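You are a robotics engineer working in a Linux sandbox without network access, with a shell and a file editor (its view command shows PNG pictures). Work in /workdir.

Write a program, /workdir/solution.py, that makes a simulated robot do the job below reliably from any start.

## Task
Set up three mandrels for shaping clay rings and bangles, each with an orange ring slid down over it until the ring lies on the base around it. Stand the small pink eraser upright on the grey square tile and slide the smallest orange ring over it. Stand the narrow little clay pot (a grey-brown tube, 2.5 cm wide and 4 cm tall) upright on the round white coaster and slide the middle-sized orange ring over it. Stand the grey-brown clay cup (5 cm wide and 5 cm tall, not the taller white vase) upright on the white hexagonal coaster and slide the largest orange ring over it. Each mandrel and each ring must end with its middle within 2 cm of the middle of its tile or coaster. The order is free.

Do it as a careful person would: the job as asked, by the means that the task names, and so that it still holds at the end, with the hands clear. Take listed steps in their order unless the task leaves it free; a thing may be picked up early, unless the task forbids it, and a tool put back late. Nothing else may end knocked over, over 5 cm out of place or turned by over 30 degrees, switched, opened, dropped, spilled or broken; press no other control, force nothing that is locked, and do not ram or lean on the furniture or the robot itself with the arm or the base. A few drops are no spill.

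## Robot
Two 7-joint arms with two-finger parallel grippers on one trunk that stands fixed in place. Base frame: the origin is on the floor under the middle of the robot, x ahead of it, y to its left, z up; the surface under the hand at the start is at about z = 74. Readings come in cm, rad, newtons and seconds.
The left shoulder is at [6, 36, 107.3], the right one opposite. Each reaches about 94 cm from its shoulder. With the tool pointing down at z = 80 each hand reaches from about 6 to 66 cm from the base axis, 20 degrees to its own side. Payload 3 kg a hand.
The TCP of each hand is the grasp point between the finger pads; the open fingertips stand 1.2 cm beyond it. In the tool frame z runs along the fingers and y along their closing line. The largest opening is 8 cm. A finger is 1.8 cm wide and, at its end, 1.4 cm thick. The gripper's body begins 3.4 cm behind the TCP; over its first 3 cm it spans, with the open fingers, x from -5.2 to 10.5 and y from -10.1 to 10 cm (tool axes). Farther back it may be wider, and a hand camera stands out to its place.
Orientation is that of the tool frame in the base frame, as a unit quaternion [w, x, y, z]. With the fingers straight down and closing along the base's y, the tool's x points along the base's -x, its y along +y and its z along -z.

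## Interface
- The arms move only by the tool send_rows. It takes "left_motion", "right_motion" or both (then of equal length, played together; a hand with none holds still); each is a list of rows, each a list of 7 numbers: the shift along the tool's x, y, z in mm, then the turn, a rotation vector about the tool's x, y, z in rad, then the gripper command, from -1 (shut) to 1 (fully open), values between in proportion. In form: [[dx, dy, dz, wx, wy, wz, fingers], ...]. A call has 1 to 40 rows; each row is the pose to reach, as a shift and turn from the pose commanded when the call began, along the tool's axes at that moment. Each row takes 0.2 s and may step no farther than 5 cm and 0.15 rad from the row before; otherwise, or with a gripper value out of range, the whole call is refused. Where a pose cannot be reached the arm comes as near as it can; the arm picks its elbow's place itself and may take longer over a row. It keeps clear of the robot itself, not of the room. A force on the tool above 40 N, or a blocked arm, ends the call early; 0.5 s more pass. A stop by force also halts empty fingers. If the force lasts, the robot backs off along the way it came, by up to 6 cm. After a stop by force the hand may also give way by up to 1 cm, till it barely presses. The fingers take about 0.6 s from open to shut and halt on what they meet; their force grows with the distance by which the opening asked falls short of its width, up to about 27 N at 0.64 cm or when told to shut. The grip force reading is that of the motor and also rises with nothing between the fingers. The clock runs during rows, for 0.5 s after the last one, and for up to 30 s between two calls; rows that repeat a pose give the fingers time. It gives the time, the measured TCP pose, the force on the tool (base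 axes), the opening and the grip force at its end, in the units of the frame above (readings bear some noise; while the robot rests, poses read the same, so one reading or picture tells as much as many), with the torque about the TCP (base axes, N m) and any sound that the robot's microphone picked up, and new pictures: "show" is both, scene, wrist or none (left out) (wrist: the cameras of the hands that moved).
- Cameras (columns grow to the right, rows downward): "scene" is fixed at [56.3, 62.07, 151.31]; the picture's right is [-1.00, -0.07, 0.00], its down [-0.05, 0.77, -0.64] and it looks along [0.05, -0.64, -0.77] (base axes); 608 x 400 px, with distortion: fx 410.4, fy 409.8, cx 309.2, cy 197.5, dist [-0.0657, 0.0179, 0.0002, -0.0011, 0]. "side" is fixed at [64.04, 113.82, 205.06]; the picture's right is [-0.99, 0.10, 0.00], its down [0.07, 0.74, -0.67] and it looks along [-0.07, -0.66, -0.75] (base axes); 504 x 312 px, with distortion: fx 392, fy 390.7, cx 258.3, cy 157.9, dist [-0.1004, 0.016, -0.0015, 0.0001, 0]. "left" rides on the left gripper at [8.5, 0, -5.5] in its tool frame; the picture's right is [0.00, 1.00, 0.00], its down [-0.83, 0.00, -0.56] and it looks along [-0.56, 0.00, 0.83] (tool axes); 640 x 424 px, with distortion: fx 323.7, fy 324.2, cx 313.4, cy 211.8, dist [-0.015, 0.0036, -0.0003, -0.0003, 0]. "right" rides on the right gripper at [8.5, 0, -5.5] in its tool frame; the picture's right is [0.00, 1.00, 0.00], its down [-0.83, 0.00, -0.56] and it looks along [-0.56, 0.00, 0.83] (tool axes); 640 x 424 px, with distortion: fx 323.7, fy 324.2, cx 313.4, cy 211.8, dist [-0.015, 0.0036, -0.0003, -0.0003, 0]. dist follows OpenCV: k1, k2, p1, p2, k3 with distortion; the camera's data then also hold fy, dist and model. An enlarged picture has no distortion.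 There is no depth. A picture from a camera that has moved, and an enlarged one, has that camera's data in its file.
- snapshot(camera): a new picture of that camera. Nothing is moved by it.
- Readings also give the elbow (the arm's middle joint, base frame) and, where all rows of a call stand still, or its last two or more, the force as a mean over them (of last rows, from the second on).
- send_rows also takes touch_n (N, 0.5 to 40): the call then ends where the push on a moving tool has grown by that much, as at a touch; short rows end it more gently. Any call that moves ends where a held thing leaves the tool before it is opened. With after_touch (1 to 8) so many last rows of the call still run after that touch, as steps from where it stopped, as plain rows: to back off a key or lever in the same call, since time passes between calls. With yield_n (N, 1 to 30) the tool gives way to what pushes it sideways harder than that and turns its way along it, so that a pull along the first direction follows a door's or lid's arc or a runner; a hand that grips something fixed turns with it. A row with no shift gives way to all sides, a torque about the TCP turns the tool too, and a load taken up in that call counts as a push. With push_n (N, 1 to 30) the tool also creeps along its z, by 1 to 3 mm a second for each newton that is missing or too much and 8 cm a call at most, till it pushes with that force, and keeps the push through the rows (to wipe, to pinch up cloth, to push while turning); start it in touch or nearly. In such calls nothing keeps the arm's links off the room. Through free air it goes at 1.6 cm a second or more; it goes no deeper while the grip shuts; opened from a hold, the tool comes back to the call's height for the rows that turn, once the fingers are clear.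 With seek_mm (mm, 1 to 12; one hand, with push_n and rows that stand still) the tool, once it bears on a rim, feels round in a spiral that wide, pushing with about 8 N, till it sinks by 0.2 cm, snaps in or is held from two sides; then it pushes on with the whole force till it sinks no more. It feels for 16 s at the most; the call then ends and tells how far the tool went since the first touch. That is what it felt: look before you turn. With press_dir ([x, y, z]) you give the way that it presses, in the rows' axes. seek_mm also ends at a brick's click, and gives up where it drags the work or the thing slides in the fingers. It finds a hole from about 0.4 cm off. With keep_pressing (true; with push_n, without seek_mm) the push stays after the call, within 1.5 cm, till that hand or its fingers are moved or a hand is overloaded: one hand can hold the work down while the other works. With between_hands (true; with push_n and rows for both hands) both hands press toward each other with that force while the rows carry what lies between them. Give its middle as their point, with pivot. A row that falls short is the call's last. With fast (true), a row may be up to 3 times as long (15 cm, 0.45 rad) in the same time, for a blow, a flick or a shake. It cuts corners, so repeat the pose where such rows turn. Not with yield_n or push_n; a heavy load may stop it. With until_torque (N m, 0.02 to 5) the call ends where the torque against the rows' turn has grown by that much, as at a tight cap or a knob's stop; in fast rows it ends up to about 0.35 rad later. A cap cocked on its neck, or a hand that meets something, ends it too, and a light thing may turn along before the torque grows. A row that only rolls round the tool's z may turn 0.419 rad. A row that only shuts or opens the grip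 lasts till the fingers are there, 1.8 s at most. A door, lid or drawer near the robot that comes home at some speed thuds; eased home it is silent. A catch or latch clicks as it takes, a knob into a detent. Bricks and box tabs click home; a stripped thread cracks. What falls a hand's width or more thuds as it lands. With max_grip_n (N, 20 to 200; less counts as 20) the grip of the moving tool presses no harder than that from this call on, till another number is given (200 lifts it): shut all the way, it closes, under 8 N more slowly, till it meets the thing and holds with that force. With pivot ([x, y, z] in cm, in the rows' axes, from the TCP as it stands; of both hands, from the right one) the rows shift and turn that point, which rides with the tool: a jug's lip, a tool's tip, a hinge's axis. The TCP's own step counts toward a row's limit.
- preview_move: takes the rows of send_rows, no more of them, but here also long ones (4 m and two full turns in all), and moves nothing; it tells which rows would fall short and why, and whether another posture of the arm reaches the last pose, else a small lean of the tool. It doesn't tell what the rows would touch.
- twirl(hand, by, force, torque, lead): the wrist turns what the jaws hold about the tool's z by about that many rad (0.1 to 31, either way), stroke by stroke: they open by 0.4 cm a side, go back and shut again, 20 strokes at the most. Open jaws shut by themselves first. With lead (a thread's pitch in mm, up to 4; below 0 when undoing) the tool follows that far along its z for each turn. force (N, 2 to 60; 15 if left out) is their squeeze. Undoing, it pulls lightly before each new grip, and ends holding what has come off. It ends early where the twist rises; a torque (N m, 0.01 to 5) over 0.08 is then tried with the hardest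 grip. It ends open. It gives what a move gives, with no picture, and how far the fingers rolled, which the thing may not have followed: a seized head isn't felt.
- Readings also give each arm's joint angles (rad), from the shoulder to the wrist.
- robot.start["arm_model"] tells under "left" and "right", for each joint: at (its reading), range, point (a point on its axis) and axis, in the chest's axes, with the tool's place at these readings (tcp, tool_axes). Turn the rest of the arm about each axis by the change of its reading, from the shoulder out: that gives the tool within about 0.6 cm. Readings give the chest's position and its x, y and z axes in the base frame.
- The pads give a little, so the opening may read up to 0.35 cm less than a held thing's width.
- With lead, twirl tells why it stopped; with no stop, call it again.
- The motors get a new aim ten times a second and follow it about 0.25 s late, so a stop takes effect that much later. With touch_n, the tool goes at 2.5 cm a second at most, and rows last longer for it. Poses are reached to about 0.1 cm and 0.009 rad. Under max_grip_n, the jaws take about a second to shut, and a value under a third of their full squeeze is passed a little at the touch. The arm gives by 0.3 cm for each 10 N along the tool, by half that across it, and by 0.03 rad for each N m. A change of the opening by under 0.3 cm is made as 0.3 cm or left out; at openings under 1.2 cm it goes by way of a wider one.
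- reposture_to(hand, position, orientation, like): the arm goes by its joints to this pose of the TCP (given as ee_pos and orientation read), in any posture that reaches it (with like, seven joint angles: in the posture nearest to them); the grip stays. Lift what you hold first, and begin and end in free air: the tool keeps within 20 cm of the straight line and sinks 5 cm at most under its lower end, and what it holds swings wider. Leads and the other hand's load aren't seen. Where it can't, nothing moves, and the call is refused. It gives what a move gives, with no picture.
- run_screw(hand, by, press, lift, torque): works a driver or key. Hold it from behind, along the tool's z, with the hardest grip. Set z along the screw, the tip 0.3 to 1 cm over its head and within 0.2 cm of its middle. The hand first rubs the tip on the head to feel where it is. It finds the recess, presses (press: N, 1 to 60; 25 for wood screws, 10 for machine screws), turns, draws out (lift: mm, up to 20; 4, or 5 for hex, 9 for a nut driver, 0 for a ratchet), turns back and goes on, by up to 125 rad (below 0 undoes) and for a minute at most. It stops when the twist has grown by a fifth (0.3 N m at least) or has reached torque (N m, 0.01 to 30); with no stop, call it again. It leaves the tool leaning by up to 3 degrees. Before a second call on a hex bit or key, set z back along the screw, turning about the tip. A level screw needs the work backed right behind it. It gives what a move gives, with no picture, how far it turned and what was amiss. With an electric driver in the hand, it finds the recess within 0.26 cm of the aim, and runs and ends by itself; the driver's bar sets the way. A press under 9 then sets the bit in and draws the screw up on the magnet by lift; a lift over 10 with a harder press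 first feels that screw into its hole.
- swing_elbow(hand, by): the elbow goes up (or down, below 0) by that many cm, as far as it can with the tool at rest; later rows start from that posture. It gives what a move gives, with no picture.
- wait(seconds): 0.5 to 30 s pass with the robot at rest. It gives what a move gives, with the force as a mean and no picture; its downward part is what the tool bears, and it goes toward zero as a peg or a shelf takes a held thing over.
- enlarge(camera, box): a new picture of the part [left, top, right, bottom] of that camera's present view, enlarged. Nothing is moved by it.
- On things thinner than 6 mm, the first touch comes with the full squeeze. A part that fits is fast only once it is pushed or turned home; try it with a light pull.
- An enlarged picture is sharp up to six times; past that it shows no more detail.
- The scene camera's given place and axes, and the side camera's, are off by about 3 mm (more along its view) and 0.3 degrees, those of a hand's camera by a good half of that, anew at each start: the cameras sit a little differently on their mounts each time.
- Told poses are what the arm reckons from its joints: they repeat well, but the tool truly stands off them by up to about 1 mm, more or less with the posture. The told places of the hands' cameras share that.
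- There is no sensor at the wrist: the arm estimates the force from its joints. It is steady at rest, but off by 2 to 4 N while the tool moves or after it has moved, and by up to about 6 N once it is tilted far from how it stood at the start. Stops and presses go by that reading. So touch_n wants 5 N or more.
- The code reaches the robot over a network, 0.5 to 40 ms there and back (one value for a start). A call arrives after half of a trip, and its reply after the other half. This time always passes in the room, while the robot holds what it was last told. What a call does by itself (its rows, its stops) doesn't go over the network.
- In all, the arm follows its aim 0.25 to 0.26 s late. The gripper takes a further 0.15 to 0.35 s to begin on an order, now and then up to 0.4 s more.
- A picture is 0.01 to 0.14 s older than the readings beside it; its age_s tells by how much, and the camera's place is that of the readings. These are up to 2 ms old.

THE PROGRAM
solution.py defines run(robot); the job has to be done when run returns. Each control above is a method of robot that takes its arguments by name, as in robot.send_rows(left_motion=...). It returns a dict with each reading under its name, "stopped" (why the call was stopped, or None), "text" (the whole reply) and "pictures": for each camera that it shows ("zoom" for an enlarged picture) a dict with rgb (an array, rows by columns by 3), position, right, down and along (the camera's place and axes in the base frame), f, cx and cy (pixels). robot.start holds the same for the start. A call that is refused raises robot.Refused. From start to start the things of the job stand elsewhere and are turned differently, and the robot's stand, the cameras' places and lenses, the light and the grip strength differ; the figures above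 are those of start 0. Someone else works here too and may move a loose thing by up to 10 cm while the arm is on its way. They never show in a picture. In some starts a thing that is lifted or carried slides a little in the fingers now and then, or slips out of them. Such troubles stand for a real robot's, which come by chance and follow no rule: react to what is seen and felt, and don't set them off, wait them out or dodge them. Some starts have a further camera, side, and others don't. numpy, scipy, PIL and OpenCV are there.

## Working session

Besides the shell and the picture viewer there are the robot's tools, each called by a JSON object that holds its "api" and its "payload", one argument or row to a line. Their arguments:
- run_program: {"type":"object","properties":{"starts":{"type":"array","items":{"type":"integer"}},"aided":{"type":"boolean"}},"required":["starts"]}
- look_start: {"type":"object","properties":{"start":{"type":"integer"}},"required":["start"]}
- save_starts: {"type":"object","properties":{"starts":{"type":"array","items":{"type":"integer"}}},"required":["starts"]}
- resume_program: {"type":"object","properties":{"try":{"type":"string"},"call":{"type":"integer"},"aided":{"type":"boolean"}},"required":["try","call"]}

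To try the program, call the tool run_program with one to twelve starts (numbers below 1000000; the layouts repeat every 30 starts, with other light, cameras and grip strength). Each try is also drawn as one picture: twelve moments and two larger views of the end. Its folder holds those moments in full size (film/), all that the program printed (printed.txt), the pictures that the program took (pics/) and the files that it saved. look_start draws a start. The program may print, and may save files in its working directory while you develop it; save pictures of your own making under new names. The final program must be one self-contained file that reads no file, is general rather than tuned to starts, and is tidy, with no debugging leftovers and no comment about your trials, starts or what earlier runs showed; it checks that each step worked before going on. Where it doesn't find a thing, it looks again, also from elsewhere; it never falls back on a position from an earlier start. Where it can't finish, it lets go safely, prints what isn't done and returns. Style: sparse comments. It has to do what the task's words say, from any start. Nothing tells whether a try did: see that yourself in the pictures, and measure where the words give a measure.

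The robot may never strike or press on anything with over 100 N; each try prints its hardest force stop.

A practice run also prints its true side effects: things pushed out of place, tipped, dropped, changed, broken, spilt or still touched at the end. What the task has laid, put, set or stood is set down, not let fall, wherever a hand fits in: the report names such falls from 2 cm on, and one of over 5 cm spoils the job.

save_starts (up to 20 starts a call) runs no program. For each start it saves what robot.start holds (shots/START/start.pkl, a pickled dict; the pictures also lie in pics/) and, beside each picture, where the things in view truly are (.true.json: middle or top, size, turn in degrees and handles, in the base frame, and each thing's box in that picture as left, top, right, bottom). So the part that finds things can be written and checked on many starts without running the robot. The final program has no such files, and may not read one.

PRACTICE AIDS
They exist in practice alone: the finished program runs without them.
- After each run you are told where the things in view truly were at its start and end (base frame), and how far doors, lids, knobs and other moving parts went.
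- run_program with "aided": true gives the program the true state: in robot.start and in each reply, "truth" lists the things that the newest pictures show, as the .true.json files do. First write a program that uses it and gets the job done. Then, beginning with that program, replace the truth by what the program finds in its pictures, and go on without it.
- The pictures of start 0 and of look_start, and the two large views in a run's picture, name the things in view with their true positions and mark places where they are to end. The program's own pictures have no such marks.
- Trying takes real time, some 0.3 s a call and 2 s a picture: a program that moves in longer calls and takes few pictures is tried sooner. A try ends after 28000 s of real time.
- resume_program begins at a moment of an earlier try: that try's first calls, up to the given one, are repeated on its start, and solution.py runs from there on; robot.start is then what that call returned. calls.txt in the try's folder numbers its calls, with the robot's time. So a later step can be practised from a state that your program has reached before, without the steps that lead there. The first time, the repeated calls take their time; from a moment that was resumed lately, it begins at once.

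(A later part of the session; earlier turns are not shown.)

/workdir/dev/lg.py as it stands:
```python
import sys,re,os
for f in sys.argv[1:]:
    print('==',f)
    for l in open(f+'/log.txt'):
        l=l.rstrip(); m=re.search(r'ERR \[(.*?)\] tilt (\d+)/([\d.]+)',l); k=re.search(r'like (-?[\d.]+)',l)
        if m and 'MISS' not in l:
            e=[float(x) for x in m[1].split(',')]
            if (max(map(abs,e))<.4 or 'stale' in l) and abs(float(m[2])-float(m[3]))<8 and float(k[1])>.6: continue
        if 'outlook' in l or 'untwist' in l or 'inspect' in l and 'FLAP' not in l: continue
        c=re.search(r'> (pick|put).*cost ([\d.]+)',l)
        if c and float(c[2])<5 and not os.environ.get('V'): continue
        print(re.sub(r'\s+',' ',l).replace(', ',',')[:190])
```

{"api": "run_program", "payload": {
  "starts": [312,329,307,305,322,313,315,324],
  "aided": true
}}

```text
start 312: the program ran to its end; ended at 609 s after 356 calls; force stops 1, the hardest at 40 N; side effects: altar was pushed out of place; picture: runs/019_start312/film.png
truly, at the start (base frame, cm): pink eraser middle [31.1, -29.1, 75.2], turned 36.0 degrees; damp clay tile middle [58.5, -17.7, 74.3], turned 127.0 degrees; small shaping ring middle [61.0, 10.0, 75.0], turned -90.0 degrees; tall clay pot middle [32.2, 9.0, 76.1], turned -90.0 degrees; round clay coaster middle [48.0, 0.5, 74.3], turned -90.0 degrees; medium shaping ring middle [61.0, 18.0, 75.0], turned -90.0 degrees; damp clay cup middle [26.0, -11.0, 76.6], turned -90.0 degrees; hexagonal clay coaster middle [45.3, -16.8, 74.3], turned 76.0 degrees; large shaping ring middle [60.5, 25.9, 75.0], turned 168.0 degrees; back end flap middle [64.2, -31.1, 88.3], turned to 48.0 degrees (shut -90.0, open 48.0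); near side flap middle [48.9, -22.6, 87.1], turned to 78.0 degrees (shut -90.0, open 78.0); far side flap middle [50.8, -40.7, 89.4], turned to 26.0 degrees (shut -90.0, open 26.0); packing paper middle [58.7, -34.2, 81.2], its own corners [[58.0, -28.4, 74.4], [56.1, -37.9, 74.4], [56.1, -38.0, 85.9], [58.5, -28.2, 86.8]], 11% lying open; ball stylus middle [47.1, 24.2, 74.5], turned -61.0 degrees; maroon paint brush middle [58.1, 39.9, 74.5], turned 96.0 degrees; sandpaper middle [47.8, 16.9, 74.5], its own corners [[42.7, 22.5, 74.8], [44.0, 7.2, 74.0], [55.7, 12.7, 74.2], [50.3, 26.6, 75.5]], 100% lying open
truly, at the end (base frame, cm): pink eraser middle [58.6, -16.4, 75.9], turned -25.0 degrees; damp clay tile middle [58.7, -17.8, 74.3], turned 127.0 degrees; small shaping ring middle [37.1, -5.4, 75.1], turned -111.0 degrees; tall clay pot middle [48.0, 0.6, 76.7], turned -151.0 degrees; round clay coaster middle [48.0, 0.5, 74.3], turned -90.0 degrees; medium shaping ring middle [48.0, 0.6, 75.7], turned -170.0 degrees; damp clay cup middle [45.3, -16.4, 77.2], turned -70.0 degrees; hexagonal clay coaster middle [45.3, -16.8, 74.3], turned 76.0 degrees; large shaping ring middle [45.5, -16.4, 75.7], turned 139.0 degrees; steel pottery rib middle [37.7, -3.1, 74.1], turned -81.0 degrees; clay coil middle [35.8, -1.0, 74.5], turned -132.0 degrees; clay ball middle [32.8, -9.9, 74.9], turned -97.0 degrees; clay ball middle [32.1, -10.3, 74.9], turned -97.0 degrees; miniature clay altar middle [32.8, -11.3, 76.0], turned -97.0 degrees; clay crumb middle [46.7, -8.8, 74.2], turned -90.0 degrees; clay crumb middle [46.6, -9.7, 74.3], turned -50.0 degrees
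truly, parts that move: back end flap turns from -90 (shut) to 48 (open) degrees: 48 at the start, 48 to 48 on the way, 48 at the end; near side flap turns from -90 (shut) to 78 (open) degrees: 78 at the start, 78 to 78 on the way, 78 at the end; far side flap turns from -90 (shut) to 26 (open) degrees: 26 at the start, 26 to 26 on the way, 26 at the end; front end flap turns from -90 (shut) to 22 (open) degrees: 22 at the start, 22 to 22 on the way, 22 at the end
Trying again: an arm fell short.
Trying again: an arm fell short.
Trying again: an arm fell short.
Trying again: an arm fell short.
Trying again: an arm fell short.
Trying again: the hand was stopped on its way.
Trying again: the hand was stopped on its way.
Trying again: an arm fell short.
Trying again: an arm fell short.
Trying again: an arm fell short.
Trying again: an arm fell short.
Trying again: an arm fell short.
Trying again: an arm fell short.
Trying again: an arm fell short.
Trying again: an arm fell short.
Trying again: an arm fell short.
Trying again: an arm fell short.
Trying again: an arm fell short.
Trying again: an arm fell short.
Trying again: an arm fell short.
Trying again: an arm fell short.
Trying again: an arm fell short.
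Trying again: an arm fell short.
Trying again: an arm fell short.
Trying again: an arm fell short.
Trying again: an arm fell short.
Trying again: an arm fell short.
Trying again: an arm fell short.
Trying again: an arm fell short.
Trying again: an arm fell short.
Trying again: an arm fell short.
Trying again: an arm fell short.
Trying again: an arm fell short.
Trying again: an arm fell short.
Trying again: an arm fell short.
The hands may not be clear: an arm fell short.
Not done: the pink eraser on the square tile with the smallest ring round it.

start 329: the program ran to its end; ended at 263 s after 161 calls; force stops 0; side effects: damp cup tipped; picture: runs/019_start329/film.png
truly, at the start (base frame, cm): pink eraser middle [64.4, -16.5, 75.2], turned 11.0 degrees; damp clay tile middle [57.2, -17.7, 74.3], turned -55.0 degrees; small shaping ring middle [66.0, 10.0, 75.0], turned -90.0 degrees; tall clay pot middle [37.2, 9.0, 76.1], turned -90.0 degrees; round clay coaster middle [53.0, 0.5, 74.3], turned -90.0 degrees; medium shaping ring middle [67.8, 19.5, 75.0], turned 95.0 degrees; damp clay cup middle [29.9, -27.8, 76.5], turned 42.0 degrees; hexagonal clay coaster middle [63.0, 0.0, 74.3], turned -90.0 degrees; large shaping ring middle [64.0, 27.0, 75.0], turned -90.0 degrees; near side flap middle [53.9, -22.6, 87.1], turned to 78.0 degrees (shut -90.0, open 78.0); back end flap middle [69.2, -31.1, 88.3], turned to 48.0 degrees (shut -90.0, open 48.0); clay chiminea middle [36.5, 18.5, 79.2], turned -106.0 degrees; sandpaper middle [52.8, 16.9, 74.5], its own corners [[47.7, 22.5, 74.8], [49.0, 7.2, 74.0], [60.7, 12.7, 74.2], [55.3, 26.6, 75.5]], 100% lying open; front end flap middle [41.8, -34.1, 89.2], turned to 22.0 degrees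 (shut -90.0, open 22.0); steel modelling tool middle [45.6, 13.1, 74.3], turned 91.0 degrees; ball stylus middle [52.1, 24.2, 74.5], turned -61.0 degrees
truly, at the end (base frame, cm): pink eraser middle [57.2, -16.6, 75.9], turned 11.0 degrees; damp clay tile middle [57.2, -17.7, 74.3], turned -55.0 degrees; small shaping ring middle [57.2, -17.1, 75.7], turned -147.0 degrees; tall clay pot middle [53.0, 0.5, 76.7], turned 179.0 degrees; round clay coaster middle [53.0, 0.5, 74.3], turned -90.0 degrees; medium shaping ring middle [53.0, 0.6, 75.7], turned 65.0 degrees; damp clay cup middle [35.6, -25.6, 76.4], turned 108.0 degrees; hexagonal clay coaster middle [63.0, 0.0, 74.3], turned -90.0 degrees; large shaping ring middle [64.0, 27.0, 75.0], turned -90.0 degrees; art brush middle [64.0, 65.6, 86.6], turned -72.0 degrees; art brush middle [65.0, 66.3, 86.6], turned -40.0 degrees; art brush middle [64.8, 69.0, 86.4], turned 5.0 degrees; art brush middle [65.5, 67.9, 86.6], turned 8.0 degrees; far side flap middle [55.8, -40.7, 89.4], turned to 26.0 degrees (shut -90.0, open 26.0); brush jar middle [63.3, 67.6, 81.5], turned -90.0 degrees; wooden modelling spatula middle [46.5, 63.3, 74.2], turned 0.0 degrees
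truly, parts that move: near side flap turns from -90 (shut) to 78 (open) degrees: 78 at the start, 78 to 78 on the way, 78 at the end; back end flap turns from -90 (shut) to 48 (open) degrees: 48 at the start, 48 to 48 on the way, 48 at the end; front end flap turns from -90 (shut) to 22 (open) degrees: 22 at the start, 22 to 22 on the way, 22 at the end; far side flap turns from -90 (shut) to 26 (open) degrees: 26 at the start, 26 to 26 on the way, 26 at the end
Trying again: the hand was stopped on its way.
Trying again: an arm fell short.
Trying again: an arm fell short.
Not done: the clay cup on the hexagonal coaster with the largest ring round it.

start 307: the program ran to its end; ended at 425 s after 267 calls; force stops 0; side effects: none; picture: runs/019_start307/film.png
truly, at the start (base frame, cm): pink eraser middle [53.5, -33.5, 75.2], turned -33.0 degrees; damp clay tile middle [67.1, -10.3, 74.3], turned -109.0 degrees; small shaping ring middle [81.6, -8.0, 75.0], turned 130.0 degrees; tall clay pot middle [55.8, 14.6, 76.1], turned 96.0 degrees; round clay coaster middle [68.0, 5.5, 74.3], turned -90.0 degrees; medium shaping ring middle [82.4, 16.5, 75.0], turned 87.0 degrees; damp clay cup middle [42.2, -5.6, 76.5], turned -6.0 degrees; hexagonal clay coaster middle [81.4, 0.8, 74.3], turned 173.0 degrees; large shaping ring middle [81.6, 29.6, 75.0], turned -137.0 degrees; front end flap middle [56.8, -29.1, 89.2], turned to 22.0 degrees (shut -90.0, open 22.0); far side flap middle [70.8, -35.7, 89.4], turned to 26.0 degrees (shut -90.0, open 26.0); near side flap middle [68.9, -17.6, 87.1], turned to 78.0 degrees (shut -90.0, open 78.0); clay chiminea middle [51.5, 23.5, 79.2], turned -106.0 degrees; ball stylus middle [67.1, 29.2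, 74.5], turned -61.0 degrees; emery cloth middle [54.1, 40.0, 74.3], its own corners [[49.1, 42.6, 75.5], [44.7, 35.4, 74.4], [65.8, 38.7, 74.5], [62.4, 43.4, 74.0]], 100% lying open; back end flap middle [84.2, -26.1, 88.3], turned to 48.0 degrees (shut -90.0, open 48.0)
truly, at the end (base frame, cm): pink eraser middle [67.1, -10.1, 75.9], turned 84.0 degrees; damp clay tile middle [67.1, -10.3, 74.3], turned -109.0 degrees; small shaping ring middle [67.2, -10.0, 75.7], turned -119.0 degrees; tall clay pot middle [68.0, 5.5, 76.7], turned 77.0 degrees; round clay coaster middle [68.0, 5.5, 74.3], turned -90.0 degrees; medium shaping ring middle [67.9, 5.5, 75.7], turned 68.0 degrees; damp clay cup middle [81.2, 1.0, 77.2], turned 73.0 degrees; hexagonal clay coaster middle [81.4, 0.8, 74.3], turned 173.0 degrees; large shaping ring middle [81.2, 1.1, 75.7], turned -137.0 degrees; clay roller middle [50.5, 68.0, 76.5], turned -90.0 degrees; lump of soft clay middle [42.0, 68.4, 76.6]; canvas board middle [44.5, 68.0, 74.6], turned -90.0 degrees; care card middle [61.5, 59.0, 74.0], its own corners [[54.9, 55.6, 74.0], [67.6, 54.8, 74.0], [68.1, 62.3, 74.0], [55.4, 63.2, 74.0]], 100% lying open; pink sponge middle [60.0, 48.5, 75.6]; wooden modelling spatula middle [61.5, 68.3, 74.2], turned 0.0 degrees; art brush middle [79.0, 70.6, 86.6], turned -72.0 degrees
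truly, parts that move: front end flap turns from -90 (shut) to 22 (open) degrees: 22 at the start, 22 to 22 on the way, 22 at the end; far side flap turns from -90 (shut) to 26 (open) degrees: 26 at the start, 26 to 26 on the way, 26 at the end; near side flap turns from -90 (shut) to 78 (open) degrees: 78 at the start, 78 to 78 on the way, 78 at the end; back end flap turns from -90 (shut) to 48 (open) degrees: 48 at the start, 48 to 48 on the way, 48 at the end
Trying again: the fingers missed the pink eraser.

start 305: the program ran to its end; ended at 329 s after 210 calls; force stops 0; side effects: none; picture: runs/019_start305/film.png
truly, at the start (base frame, cm): pink eraser middle [68.3, -12.7, 75.2], turned 0.0 degrees; damp clay tile middle [57.3, -13.6, 74.3], turned -68.0 degrees; small shaping ring middle [68.3, 10.4, 75.0], turned 162.0 degrees; tall clay pot middle [28.3, 19.8, 76.1], turned -87.0 degrees; round clay coaster middle [53.0, 0.5, 74.3], turned -90.0 degrees; medium shaping ring middle [66.3, 19.4, 75.0], turned 68.0 degrees; damp clay cup middle [31.0, -11.0, 76.6], turned -90.0 degrees; hexagonal clay coaster middle [63.0, 0.0, 74.3], turned -90.0 degrees; large shaping ring middle [64.0, 27.0, 75.0], turned -90.0 degrees; near side flap middle [53.9, -22.6, 87.1], turned to 78.0 degrees (shut -90.0, open 78.0); far side flap middle [55.8, -40.7, 89.4], turned to 26.0 degrees (shut -90.0, open 26.0); back end flap middle [69.2, -31.0, 88.3], turned to 48.0 degrees (shut -90.0, open 48.0); front end flap middle [41.8, -34.1, 89.2], turned to 22.0 degrees (shut -90.0, open 22.0); rubber stamp middle [55.5, 44.5, 77.7], turned -80.0 degrees; packing paper middle [63.7, -34.2, 81.2], its own corners [[63.0, -28.4, 74.4], [61.1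, -37.9, 74.4], [61.1, -38.0, 85.9], [63.5, -28.2, 86.8]], 11% lying open; maroon paint brush middle [63.1, 39.9, 74.5], turned 96.0 degrees
truly, at the end (base frame, cm): pink eraser middle [57.3, -13.6, 75.9], turned 5.0 degrees; damp clay tile middle [57.3, -13.6, 74.3], turned -68.0 degrees; small shaping ring middle [57.3, -13.8, 75.7], turned 102.0 degrees; tall clay pot middle [53.1, 0.6, 76.7], turned -168.0 degrees; round clay coaster middle [53.0, 0.5, 74.3], turned -90.0 degrees; medium shaping ring middle [53.1, 0.6, 75.7], turned 48.0 degrees; damp clay cup middle [62.9, 0.1, 77.2], turned -80.0 degrees; hexagonal clay coaster middle [63.0, 0.0, 74.3], turned -90.0 degrees; large shaping ring middle [62.8, 0.0, 75.7], turned -110.0 degrees; art brush middle [64.0, 65.7, 86.6], turned -72.0 degrees; art brush middle [65.0, 66.3, 86.6], turned -40.0 degrees; art brush middle [64.8, 69.0, 86.4], turned 5.0 degrees; art brush middle [65.5, 68.0, 86.6], turned 8.0 degrees; far side flap middle [55.8, -40.7, 89.4], turned to 26.0 degrees (shut -90.0, open 26.0); brush jar middle [63.3, 67.6, 81.5], turned -90.0 degrees; wooden modelling spatula middle [46.5, 63.3, 74.2], turned 0.0 degrees
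truly, parts that move: near side flap turns from -90 (shut) to 78 (open) degrees: 78 at the start, 78 to 78 on the way, 78 at the end; far side flap turns from -90 (shut) to 26 (open) degrees: 26 at the start, 26 to 26 on the way, 26 at the end; back end flap turns from -90 (shut) to 48 (open) degrees: 48 at the start, 48 to 48 on the way, 48 at the end; front end flap turns from -90 (shut) to 22 (open) degrees: 22 at the start, 22 to 22 on the way, 22 at the end
Trying again: the fingers missed the pink eraser.

start 322: the program did not end by itself; ended at 33 s after 37 calls; force stops 0; side effects: none; picture: runs/019_start322/film.png
truly, at the start (base frame, cm): pink eraser middle [54.8, -15.0, 75.2], turned -180.0 degrees; damp clay tile middle [64.6, -18.0, 74.3], turned 54.0 degrees; small shaping ring middle [68.1, 11.6, 75.0], turned 144.0 degrees; tall clay pot middle [46.9, 7.4, 76.1], turned 108.0 degrees; round clay coaster middle [58.0, 0.5, 74.3], turned -90.0 degrees; medium shaping ring middle [71.9, 19.3, 75.0], turned -167.0 degrees; damp clay cup middle [36.0, -11.0, 76.6], turned -90.0 degrees; hexagonal clay coaster middle [71.6, -4.3, 74.3], turned 88.0 degrees; large shaping ring middle [69.0, 27.0, 75.0], turned -90.0 degrees; near side flap middle [58.9, -22.6, 87.1], turned to 78.0 degrees (shut -90.0, open 78.0); front end flap middle [46.8, -34.1, 89.2], turned to 22.0 degrees (shut -90.0, open 22.0); back end flap middle [74.2, -31.1, 88.3], turned to 48.0 degrees (shut -90.0, open 48.0); sandpaper middle [57.8, 16.9, 74.5], its own corners [[52.7, 22.5, 74.8], [54.0, 7.2, 74.0], [65.7, 12.7, 74.2], [60.3, 26.6, 75.5]], 100% lying open; clay chiminea middle [41.5, 18.5, 79.2], turned -106.0 degrees; ball stylus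 middle [57.1, 24.2, 74.5], turned -61.0 degrees; far side flap middle [60.8, -40.7, 89.4], turned to 26.0 degrees (shut -90.0, open 26.0)
truly, at the end (base frame, cm): pink eraser middle [54.8, -15.0, 75.2], turned -180.0 degrees; damp clay tile middle [64.6, -18.0, 74.3], turned 54.0 degrees; small shaping ring middle [68.1, 11.6, 75.0], turned 144.0 degrees; tall clay pot middle [46.9, 7.4, 76.1], turned 108.0 degrees; round clay coaster middle [58.0, 0.5, 74.3], turned -90.0 degrees; medium shaping ring middle [71.9, 19.3, 75.0], turned -167.0 degrees; damp clay cup middle [36.0, -11.0, 76.6], turned -90.0 degrees; hexagonal clay coaster middle [71.6, -4.3, 74.3], turned 88.0 degrees; large shaping ring middle [69.0, 27.0, 75.0], turned -90.0 degrees; art brush middle [69.0, 65.6, 86.6], turned -72.0 degrees; art brush middle [70.0, 66.2, 86.6], turned -40.0 degrees; art brush middle [69.8, 69.0, 86.4], turned 5.0 degrees; art brush middle [70.5, 67.9, 86.6], turned 8.0 degrees; far side flap middle [60.8, -40.7, 89.4], turned to 26.0 degrees (shut -90.0, open 26.0); front end flap middle [46.8, -34.1, 89.2], turned to 22.0 degrees (shut -90.0, open 22.0); care card middle [51.5, 54.0, 74.0], its own corners [[44.9, 50.6, 74.0], [57.6, 49.8, 74.0], [58.1, 57.3, 74.0], [45.4, 58.2, 74.0]], 100% lying open
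truly, parts that move: near side flap turns from -90 (shut) to 78 (open) degrees: 78 at the start, 78 to 78 on the way, 78 at the end; front end flap turns from -90 (shut) to 22 (open) degrees: 22 at the start, 22 to 22 on the way, 22 at the end; back end flap turns from -90 (shut) to 48 (open) degrees: 48 at the start, 48 to 48 on the way, 48 at the end; far side flap turns from -90 (shut) to 26 (open) degrees: 26 at the start, 26 to 26 on the way, 26 at the end

start 313: the program ran to its end; ended at 346 s after 208 calls; force stops 0; side effects: none; picture: runs/019_start313/film.png
truly, at the start (base frame, cm): pink eraser middle [36.1, -33.4, 75.2], turned 16.0 degrees; damp clay tile middle [60.5, -16.0, 74.3], turned 80.0 degrees; small shaping ring middle [61.1, 4.0, 75.0], turned -155.0 degrees; tall clay pot middle [44.3, 6.7, 76.1], turned 173.0 degrees; round clay coaster middle [53.0, 0.5, 74.3], turned -90.0 degrees; medium shaping ring middle [67.3, 6.5, 75.0], turned 94.0 degrees; damp clay cup middle [48.8, -16.3, 76.5], turned -100.0 degrees; hexagonal clay coaster middle [66.7, -3.9, 74.3], turned 99.0 degrees; large shaping ring middle [64.7, 19.4, 75.0], turned -76.0 degrees; near side flap middle [53.9, -22.6, 87.1], turned to 78.0 degrees (shut -90.0, open 78.0); front end flap middle [41.8, -34.1, 89.2], turned to 22.0 degrees (shut -90.0, open 22.0); far side flap middle [55.8, -40.7, 89.4], turned to 26.0 degrees (shut -90.0, open 26.0); cardboard box middle [54.9, -32.7, 80.2], turned -84.0 degrees; clay pack middle [47.8, -33.5, 77.4], turned -85.0 degrees; back end flap middle [69.2, -31.1, 88.3], turned to 48.0 degrees (shut -90.0, open 48.0); clay pack middle [56.1, -32.5, 77.4], turned -83.0 degrees
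truly, at the end (base frame, cm): pink eraser middle [60.5, -14.9, 75.9], turned -44.0 degrees; damp clay tile middle [60.5, -16.0, 74.3], turned 80.0 degrees; small shaping ring middle [60.7, -15.4, 75.7], turned -145.0 degrees; tall clay pot middle [53.0, 0.5, 76.7], turned 163.0 degrees; round clay coaster middle [53.0, 0.5, 74.3], turned -90.0 degrees; medium shaping ring middle [53.0, 0.4, 75.7], turned 144.0 degrees; damp clay cup middle [66.8, -3.9, 77.2], turned -1.0 degrees; hexagonal clay coaster middle [66.7, -3.9, 74.3], turned 99.0 degrees; large shaping ring middle [66.9, -3.8, 75.7], turned -85.0 degrees; art brush middle [64.0, 65.6, 86.6], turned -72.0 degrees; art brush middle [65.0, 66.3, 86.6], turned -40.0 degrees; art brush middle [64.8, 69.0, 86.4], turned 5.0 degrees; art brush middle [65.5, 67.9, 86.6], turned 8.0 degrees; far side flap middle [55.8, -40.7, 89.4], turned to 26.0 degrees (shut -90.0, open 26.0); brush jar middle [63.3, 67.6, 81.5], turned -90.0 degrees; wooden modelling spatula middle [46.5, 63.3, 74.2], turned 0.0 degrees
truly, parts that move: near side flap turns from -90 (shut) to 78 (open) degrees: 78 at the start, 78 to 78 on the way, 78 at the end; front end flap turns from -90 (shut) to 22 (open) degrees: 22 at the start, 22 to 22 on the way, 22 at the end; far side flap turns from -90 (shut) to 26 (open) degrees: 26 at the start, 26 to 26 on the way, 26 at the end; back end flap turns from -90 (shut) to 48 (open) degrees: 48 at the start, 48 to 48 on the way, 48 at the end
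Trying again: the hand met something on its way down.

start 315: the program ran to its end; ended at 433 s after 242 calls; force stops 0; side effects: none; picture: runs/019_start315/film.png
truly, at the start (base frame, cm): pink eraser middle [64.0, -16.2, 75.2], turned 180.0 degrees; damp clay tile middle [56.4, -15.7, 74.3], turned 25.0 degrees; small shaping ring middle [62.9, 13.4, 75.0], turned 96.0 degrees; tall clay pot middle [40.8, 10.3, 76.1], turned -90.0 degrees; round clay coaster middle [53.0, 0.5, 74.3], turned -90.0 degrees; medium shaping ring middle [67.7, 19.4, 75.0], turned -5.0 degrees; damp clay cup middle [27.9, -29.0, 76.5], turned -133.0 degrees; hexagonal clay coaster middle [63.2, -3.1, 74.3], turned 51.0 degrees; large shaping ring middle [64.0, 27.0, 75.0], turned -90.0 degrees; near side flap middle [53.9, -22.6, 87.1], turned to 78.0 degrees (shut -90.0, open 78.0); front end flap middle [41.8, -34.1, 89.2], turned to 22.0 degrees (shut -90.0, open 22.0); far side flap middle [55.8, -40.7, 89.4], turned to 26.0 degrees (shut -90.0, open 26.0); back end flap middle [69.2, -31.1, 88.3], turned to 48.0 degrees (shut -90.0, open 48.0); cardboard box middle [54.9, -32.7, 80.2], turned -84.0 degrees; clay pack middle [56.1, -32.5, 77.4], turned -83.0 degrees; clay pack middle [47.8, -33.5, 77.4], turned -85.0 degrees
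truly, at the end (base frame, cm): pink eraser middle [57.2, -15.1, 75.9], turned 160.0 degrees; damp clay tile middle [56.4, -15.7, 74.3], turned 25.0 degrees; small shaping ring middle [57.2, -15.3, 75.7], turned 76.0 degrees; tall clay pot middle [53.0, 0.5, 76.7], turned -110.0 degrees; round clay coaster middle [53.0, 0.5, 74.3], turned -90.0 degrees; medium shaping ring middle [52.9, 0.5, 75.7], turned -25.0 degrees; damp clay cup middle [63.3, -3.1, 77.2], turned -154.0 degrees; hexagonal clay coaster middle [63.2, -3.1, 74.3], turned 51.0 degrees; large shaping ring middle [63.3, -3.0, 75.7], turned 0.0 degrees; art brush middle [64.0, 65.6, 86.6], turned -72.0 degrees; art brush middle [65.0, 66.3, 86.6], turned -40.0 degrees; art brush middle [64.8, 69.0, 86.4], turned 5.0 degrees; art brush middle [65.5, 67.9, 86.6], turned 8.0 degrees; far side flap middle [55.8, -40.7, 89.4], turned to 26.0 degrees (shut -90.0, open 26.0); brush jar middle [63.3, 67.6, 81.5], turned -90.0 degrees; wooden modelling spatula middle [46.5, 63.3, 74.2], turned 0.0 degrees
truly, parts that move: near side flap turns from -90 (shut) to 78 (open) degrees: 78 at the start, 78 to 78 on the way, 78 at the end; front end flap turns from -90 (shut) to 22 (open) degrees: 22 at the start, 22 to 22 on the way, 22 at the end; far side flap turns from -90 (shut) to 26 (open) degrees: 26 at the start, 26 to 26 on the way, 26 at the end; back end flap turns from -90 (shut) to 48 (open) degrees: 48 at the start, 48 to 48 on the way, 48 at the end
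Trying again: the clay cup is not where it was.
Trying again: an arm fell short.
Trying again: an arm fell short.
Trying again: an arm fell short.
Trying again: the clay cup is not where it was.
Trying again: an arm fell short.
Trying again: an arm fell short.
Trying again: an arm fell short.
Trying again: an arm fell short.
Trying again: the clay cup is not where it was.
Trying again: the hand met something on its way down.

start 324: the program ran to its end; ended at 377 s after 251 calls; force stops 0; side effects: none; picture: runs/019_start324/film.png
truly, at the start (base frame, cm): pink eraser middle [21.6, -17.8, 75.2], turned -86.0 degrees; damp clay tile middle [51.2, -9.8, 74.3], turned 11.0 degrees; small shaping ring middle [57.8, 14.5, 75.0], turned -87.0 degrees; tall clay pot middle [32.2, 14.0, 76.1], turned -90.0 degrees; round clay coaster middle [48.0, 5.5, 74.3], turned -90.0 degrees; medium shaping ring middle [50.3, 39.1, 75.0], turned -177.0 degrees; damp clay cup middle [26.0, -6.0, 76.6], turned -90.0 degrees; hexagonal clay coaster middle [58.0, 5.0, 74.3], turned -90.0 degrees; large shaping ring middle [59.0, 32.0, 75.0], turned -90.0 degrees; near side flap middle [48.9, -17.6, 87.1], turned to 78.0 degrees (shut -90.0, open 78.0); ball stylus middle [47.1, 29.2, 74.5], turned -61.0 degrees; back end flap middle [64.2, -26.1, 88.3], turned to 48.0 degrees (shut -90.0, open 48.0); rubber stamp middle [50.5, 49.5, 77.7], turned -80.0 degrees; pink sponge middle [40.0, 48.5, 75.6]; far side flap middle [50.8, -35.7, 89.4], turned to 26.0 degrees (shut -90.0, open 26.0); front end flap middle [36.8, -29.1, 89.2], turned to 22.0 degrees (shut -90.0, open 22.0)
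truly, at the end (base frame, cm): pink eraser middle [51.1, -9.7, 75.9], turned 45.0 degrees; damp clay tile middle [51.2, -9.8, 74.3], turned 11.0 degrees; small shaping ring middle [51.0, -9.9, 75.7], turned -97.0 degrees; tall clay pot middle [48.0, 5.6, 76.7], turned 180.0 degrees; round clay coaster middle [48.0, 5.5, 74.3], turned -90.0 degrees; medium shaping ring middle [47.9, 5.5, 75.7], turned 72.0 degrees; damp clay cup middle [57.9, 5.0, 77.2], turned -90.0 degrees; hexagonal clay coaster middle [58.0, 5.0, 74.3], turned -90.0 degrees; large shaping ring middle [57.9, 5.0, 75.7], turned -140.0 degrees; art brush middle [59.0, 70.6, 86.6], turned -72.0 degrees; art brush middle [60.0, 71.3, 86.6], turned -40.0 degrees; art brush middle [60.5, 72.9, 86.6], turned 8.0 degrees; art brush middle [59.8, 74.0, 86.4], turned 5.0 degrees; brush jar middle [58.3, 72.6, 81.5], turned -90.0 degrees; far side flap middle [50.8, -35.7, 89.4], turned to 26.0 degrees (shut -90.0, open 26.0); ink pad middle [53.4, 60.5, 74.7], turned -90.0 degrees
truly, parts that move: near side flap turns from -90 (shut) to 78 (open) degrees: 78 at the start, 78 to 78 on the way, 78 at the end; back end flap turns from -90 (shut) to 48 (open) degrees: 48 at the start, 48 to 48 on the way, 48 at the end; far side flap turns from -90 (shut) to 26 (open) degrees: 26 at the start, 26 to 26 on the way, 26 at the end; front end flap turns from -90 (shut) to 22 (open) degrees: 22 at the start, 22 to 22 on the way, 22 at the end
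```

```bash
cd /workdir; free -m; python3 dev/lg.py runs/019_start312 | head -30;  python3 dev/lg.py runs/019_start329 runs/019_start315 | cut -c1-250; cat runs/019_start322/printed.txt | tail -3; dmesg 2>/dev/null | tail -3
```

```text
               total        used        free      shared  buff/cache   available
Mem:            3984         347        3517          13         343        3636
Swap:              0           0           0
== runs/019_start312
[0 0s] > survey
[95 165s] load [0.7,-0.04,1.36] up -39 w 4.72 like 0.57 ERR [-0.1,-0.03,-0.16] tilt 5/0
[117 203s] > put goal(hex,cup,[0.0,0.0]) left [45.33,-16.24,77.48,-80.0,-37.98] aside 3 cost 6.9
[126 215s] find cup 1 cup@[45.31,-16.5,77.2] like 0.60 ERR [0.01,-0.1,0.0] tilt 0/0
[134 227s] > pick eraser left [30.84,-29.18,75.88,20.0,-17.0] aside 3 cost 31.7
[143 251s] send_rows pick {} left hand out of reach,approached as far as the arm can: row 6 (row 6: the arm would meet the other arm; short by 1.2 cm and 0.017 rad)
[143 251s] PRINT Trying again: an arm fell short.
[143 251s] > pick eraser left [30.79,-29.27,75.84,-140.0,34.0] aside 5 cost 32.1
[149 267s] send_rows pick {} left hand out of reach,approached as far as the arm can: row 1 (row 1: the arm would meet the other arm; short by 0.3 cm and 0.122 rad)
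[149 267s] PRINT Trying again: an arm fell short.
[149 267s] > pick eraser left [30.89,-29.17,75.9,30.0,-9.0] aside 3 cost 44.7
[158 288s] send_rows pick {} left hand out of reach,approached as far as the arm can: row 7 (row 7: the arm would meet the other arm; short by 3.3 cm and 0.0 rad)
[158 288s] PRINT Trying again: an arm fell short.
[158 288s] > pick eraser left [30.83,-29.23,75.87,-140.0,24.0] aside 5 cost 46.3
[168 313s] send_rows pick {} left hand out of reach,approached as far as the arm can: row 5 (row 5: the arm would meet the other arm; short by 1.7 cm and 0.122 rad)
[168 313s] PRINT Trying again: an arm fell short.
[168 313s] > pick eraser left [30.85,-29.09,75.88,-30.0,-17.0] aside 3 cost 55.9
[175 327s] find eraser 1 eraser@[31.09,-29.11,75.2] like 0.52 ERR [-0.01,-0.01,0.0] tilt 0/0
[178 334s] load [0.1,-0.05,0.66] up -18 w 1.46 like 0.49 ERR [0.08,-0.1,-0.04] tilt 1/1
[193 352s] load [0.1,-0.05,0.66] up -18 w 1.46 like 0.56 ERR [-0.07,-0.02,-0.0] tilt 0/1
[211 384s] > put goal(tile,None,[0.0,1.1]) left [58.43,-16.41,76.42,-90.0,-35.25] aside 3 cost 8.6
[222 399s] find tile 1 tile@[58.4,-17.66,74.35] like 0.46 ERR [-0.1,0.04,0.05] tilt 0/0
[251 439s] find small 1 small@[36.84,-5.75,75.0] like 0.57 ERR [-0.06,-0.05,-0.1] tilt 0/0
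[257 449s] find small 1 small@[36.81,-5.91,75.0] like 0.60 ERR [-0.09,-0.21,-0.1] tilt 0/0
[260 455s] load [0.57,0.03,1.11] up -32 w 3.28 like 0.15 ERR [-0.04,-0.2,-0.64] tilt 3/0
[261 456s] > put goal(tile,eraser,[0.0,0.0]) left [58.48,-16.38,77.15,-80.0,-39.66] aside 3 cost 29.1
[264 460s] send_rows put {} left hand out of reach,approached as far as the arm can: row 1 (row 1: joint 6 at its end (1 is at the shoulder); short by 1.9 cm and 0.105 rad)
[264 460s] PRINT Trying again: an arm fell short.
[264 460s] > put goal(tile,eraser,[0.0,0.0]) left [58.48,-16.38,77.15,-80.0,-39.66] aside 3 cost 44.1
== runs/019_start329
[0 0s] > survey
[86 139s] > pick cup left [29.91,-27.72,78.05,-60.0,-9.0] aside 0 cost 7.1
[95 161s] send_rows put {} stopped in row 6 (left hand): the held thing left the tool; the commanded pose is now the measured one
[95 161s] PRINT Trying again: the hand was stopped on its way.
[95 161s] > look_round [30.69,-26.18,85.74,-59.56,-9.09]
[101 171s] send_rows look_round {} left hand out of reach,approached as far as the arm can: row 1 (row 1: the arm would meet the other arm; short by 1.6 cm and 0.105 rad)
[101 171s] PRINT Trying again: an arm fell short.
[101 171s] > survey
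[102 172s] send_rows survey {} left hand out of reach,approached as far as the arm can: row 1 (row 1: the arm would meet the other arm; short by 0.7 cm and 0.0 rad)
[102 172s] PRINT Trying again: an arm fell short.
[102 172s] > pick eraser left [64.38,-16.27,75.84,-90.0,-34.0] aside 3 cost 13.4
[122 205s] find tile 1 tile@[57.13,-17.66,74.35] like 0.52 ERR [-0.07,0.04,0.05] tilt 0/0
[130 214s] > pick small left [65.87,10.13,75.79,-60.0,-34.0] aside 0 cost 5.6
[137 228s] > put goal(tile,eraser,[0.0,0.0]) left [57.08,-16.5,76.64,-90.0,-37.87] aside 3 cost 11.9
[155 253s] > leave
[160 263s] PRINT Not done: the clay cup on the hexagonal coaster with the largest ring round it.
[160 263s] END
== runs/019_start315
[0 0s] > survey
[51 83s] load [-0.05,0.0,1.27] up 0 w 2.48 like 0.56 ERR [-0.0,-0.03,-0.19] tilt 0/1
[53 85s] load [-0.05,0.0,1.27] up 0 w 2.48 like 0.57 ERR [0.02,-0.02,-0.11] tilt 1/1
[56 88s] load [-0.05,0.0,1.27] up 0 w 2.48 like 0.55 ERR [0.02,0.03,-0.17] tilt 0/0
[78 124s] > pick cup left [27.83,-28.95,78.05,-140.0,0.0] aside 0 cost 7.2
[83 138s] TRUTH MOVED cup [27.9,-29.0,76.5] -> [29.6,-34.8,76.5] tilt 0 yaw -133.0 -134.0
[83 138s] PRINT Trying again: the clay cup is not where it was.
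[83 138s] > look_round [27.83,-28.95,76.5]
[85 142s] send_rows look_round {} left hand out of reach,approached as far as the arm can: row 2 (row 2: the arm would meet the other arm; short by 0.5 cm and 0.14 rad)
[85 142s] PRINT Trying again: an arm fell short.
[85 142s] > pick cup left [27.83,-28.95,78.05,20.0,0.0] aside 0 cost 7.3
[86 151s] send_rows pick {} left hand out of reach,approached as far as the arm can: row 4 (row 4: the arm would meet the other arm; short by 0.8 cm and 0.122 rad)
[86 151s] PRINT Trying again: an arm fell short.
[86 151s] > pick cup left [27.8,-28.9,78.05,-60.0,-9.0] aside 0 cost 7.2
[87 158s] send_rows pick {} left hand out of reach,approached as far as the arm can: row 1 (row 1: the arm would meet the other arm; short by 1.7 cm and 0.0 rad)
[87 158s] PRINT Trying again: an arm fell short.
[87 158s] > pick cup left [27.83,-28.95,78.05,-220.0,0.0] aside 0 cost 9.7
[92 171s] TRUTH MOVED cup [29.6,-34.8,76.5] -> [30.2,-36.6,76.5] tilt 0 yaw -134.0 -134.0
[92 171s] find cup 1 None MISS like -0.18 ERR [-2.37,7.65,0.0] tilt 0/0
[92 171s] PRINT Trying again: the clay cup is not where it was.
[92 171s] > look_round [27.83,-28.95,76.5]
[95 175s] send_rows look_round {} left hand out of reach,approached as far as the arm can: row 2 (row 2: the arm would meet the other arm; short by 0.5 cm and 0.122 rad)
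[95 175s] PRINT Trying again: an arm fell short.
[95 175s] > pick cup left [27.69,-28.97,78.02,-170.0,24.0] aside 0 cost 10.2
[96 183s] send_rows pick {} left hand out of reach,approached as far as the arm can: row 1 (row 1: the arm would meet the other arm; short by 0.5 cm and 0.105 rad)
[96 183s] PRINT Trying again: an arm fell short.
[96 183s] > pick cup left [27.78,-29.08,78.02,-110.0,24.0] aside 0 cost 10.9
[97 191s] send_rows pick {} left hand out of reach,approached as far as the arm can: row 1 (row 1: the arm would meet the other arm; short by 0.2 cm and 0.122 rad)
[97 191s] PRINT Trying again: an arm fell short.
[97 191s] > pick cup left [27.89,-28.98,78.04,-30.0,12.0] aside 0 cost 12.0
[98 198s] send_rows pick {} left hand out of reach,approached as far as the arm can: row 1 (row 1: the arm would meet the other arm; short by 0.1 cm and 0.122 rad)
[98 198s] PRINT Trying again: an arm fell short.
[98 198s] > pick cup left [27.69,-28.92,78.02,-10.0,-24.0] aside 0 cost 12.3
[104 214s] send_rows pick {} left hand out of reach,approached as far as the arm can: row 3 (row 3: the arm would meet the other arm; short by 0.2 cm and 0.087 rad)
[105 214s] PRINT Trying again: the clay cup is not where it was.
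[105 214s] > look_round [27.83,-28.95,76.5]
[121 236s] > pick cup left [30.0,-36.52,78.05,-20.0,-9.0] aside 0 cost 13.5
[157 305s] send_rows pick {'touch_n': 9} stopped in row 10 (left hand): the force on the tool changed by as much as was asked; the commanded pose now lies on the row's line,as far along as t
[157 305s] PRINT Trying again: the hand met something on its way down.
[158 307s] > look_round [63.97,26.97,76.1,0.0,0.0]
[184 347s] > pick eraser left [63.92,-15.97,75.88,-70.0,-17.0] aside 3 cost 23.2
[234 419s] > leave
[240 433s] ENDTraceback (most recent call last):
  File "/workdir/dev/lg.py", line 12, in <module>
    print(re.sub(r'\s+',' ',l).replace(', ',',')[:190])
    ~~~~~^^^^^^^^^^^^^^^^^^^^^^^^^^^^^^^^^^^^^^^^^^^^^^
BrokenPipeError: [Errno 32] Broken pipe
```

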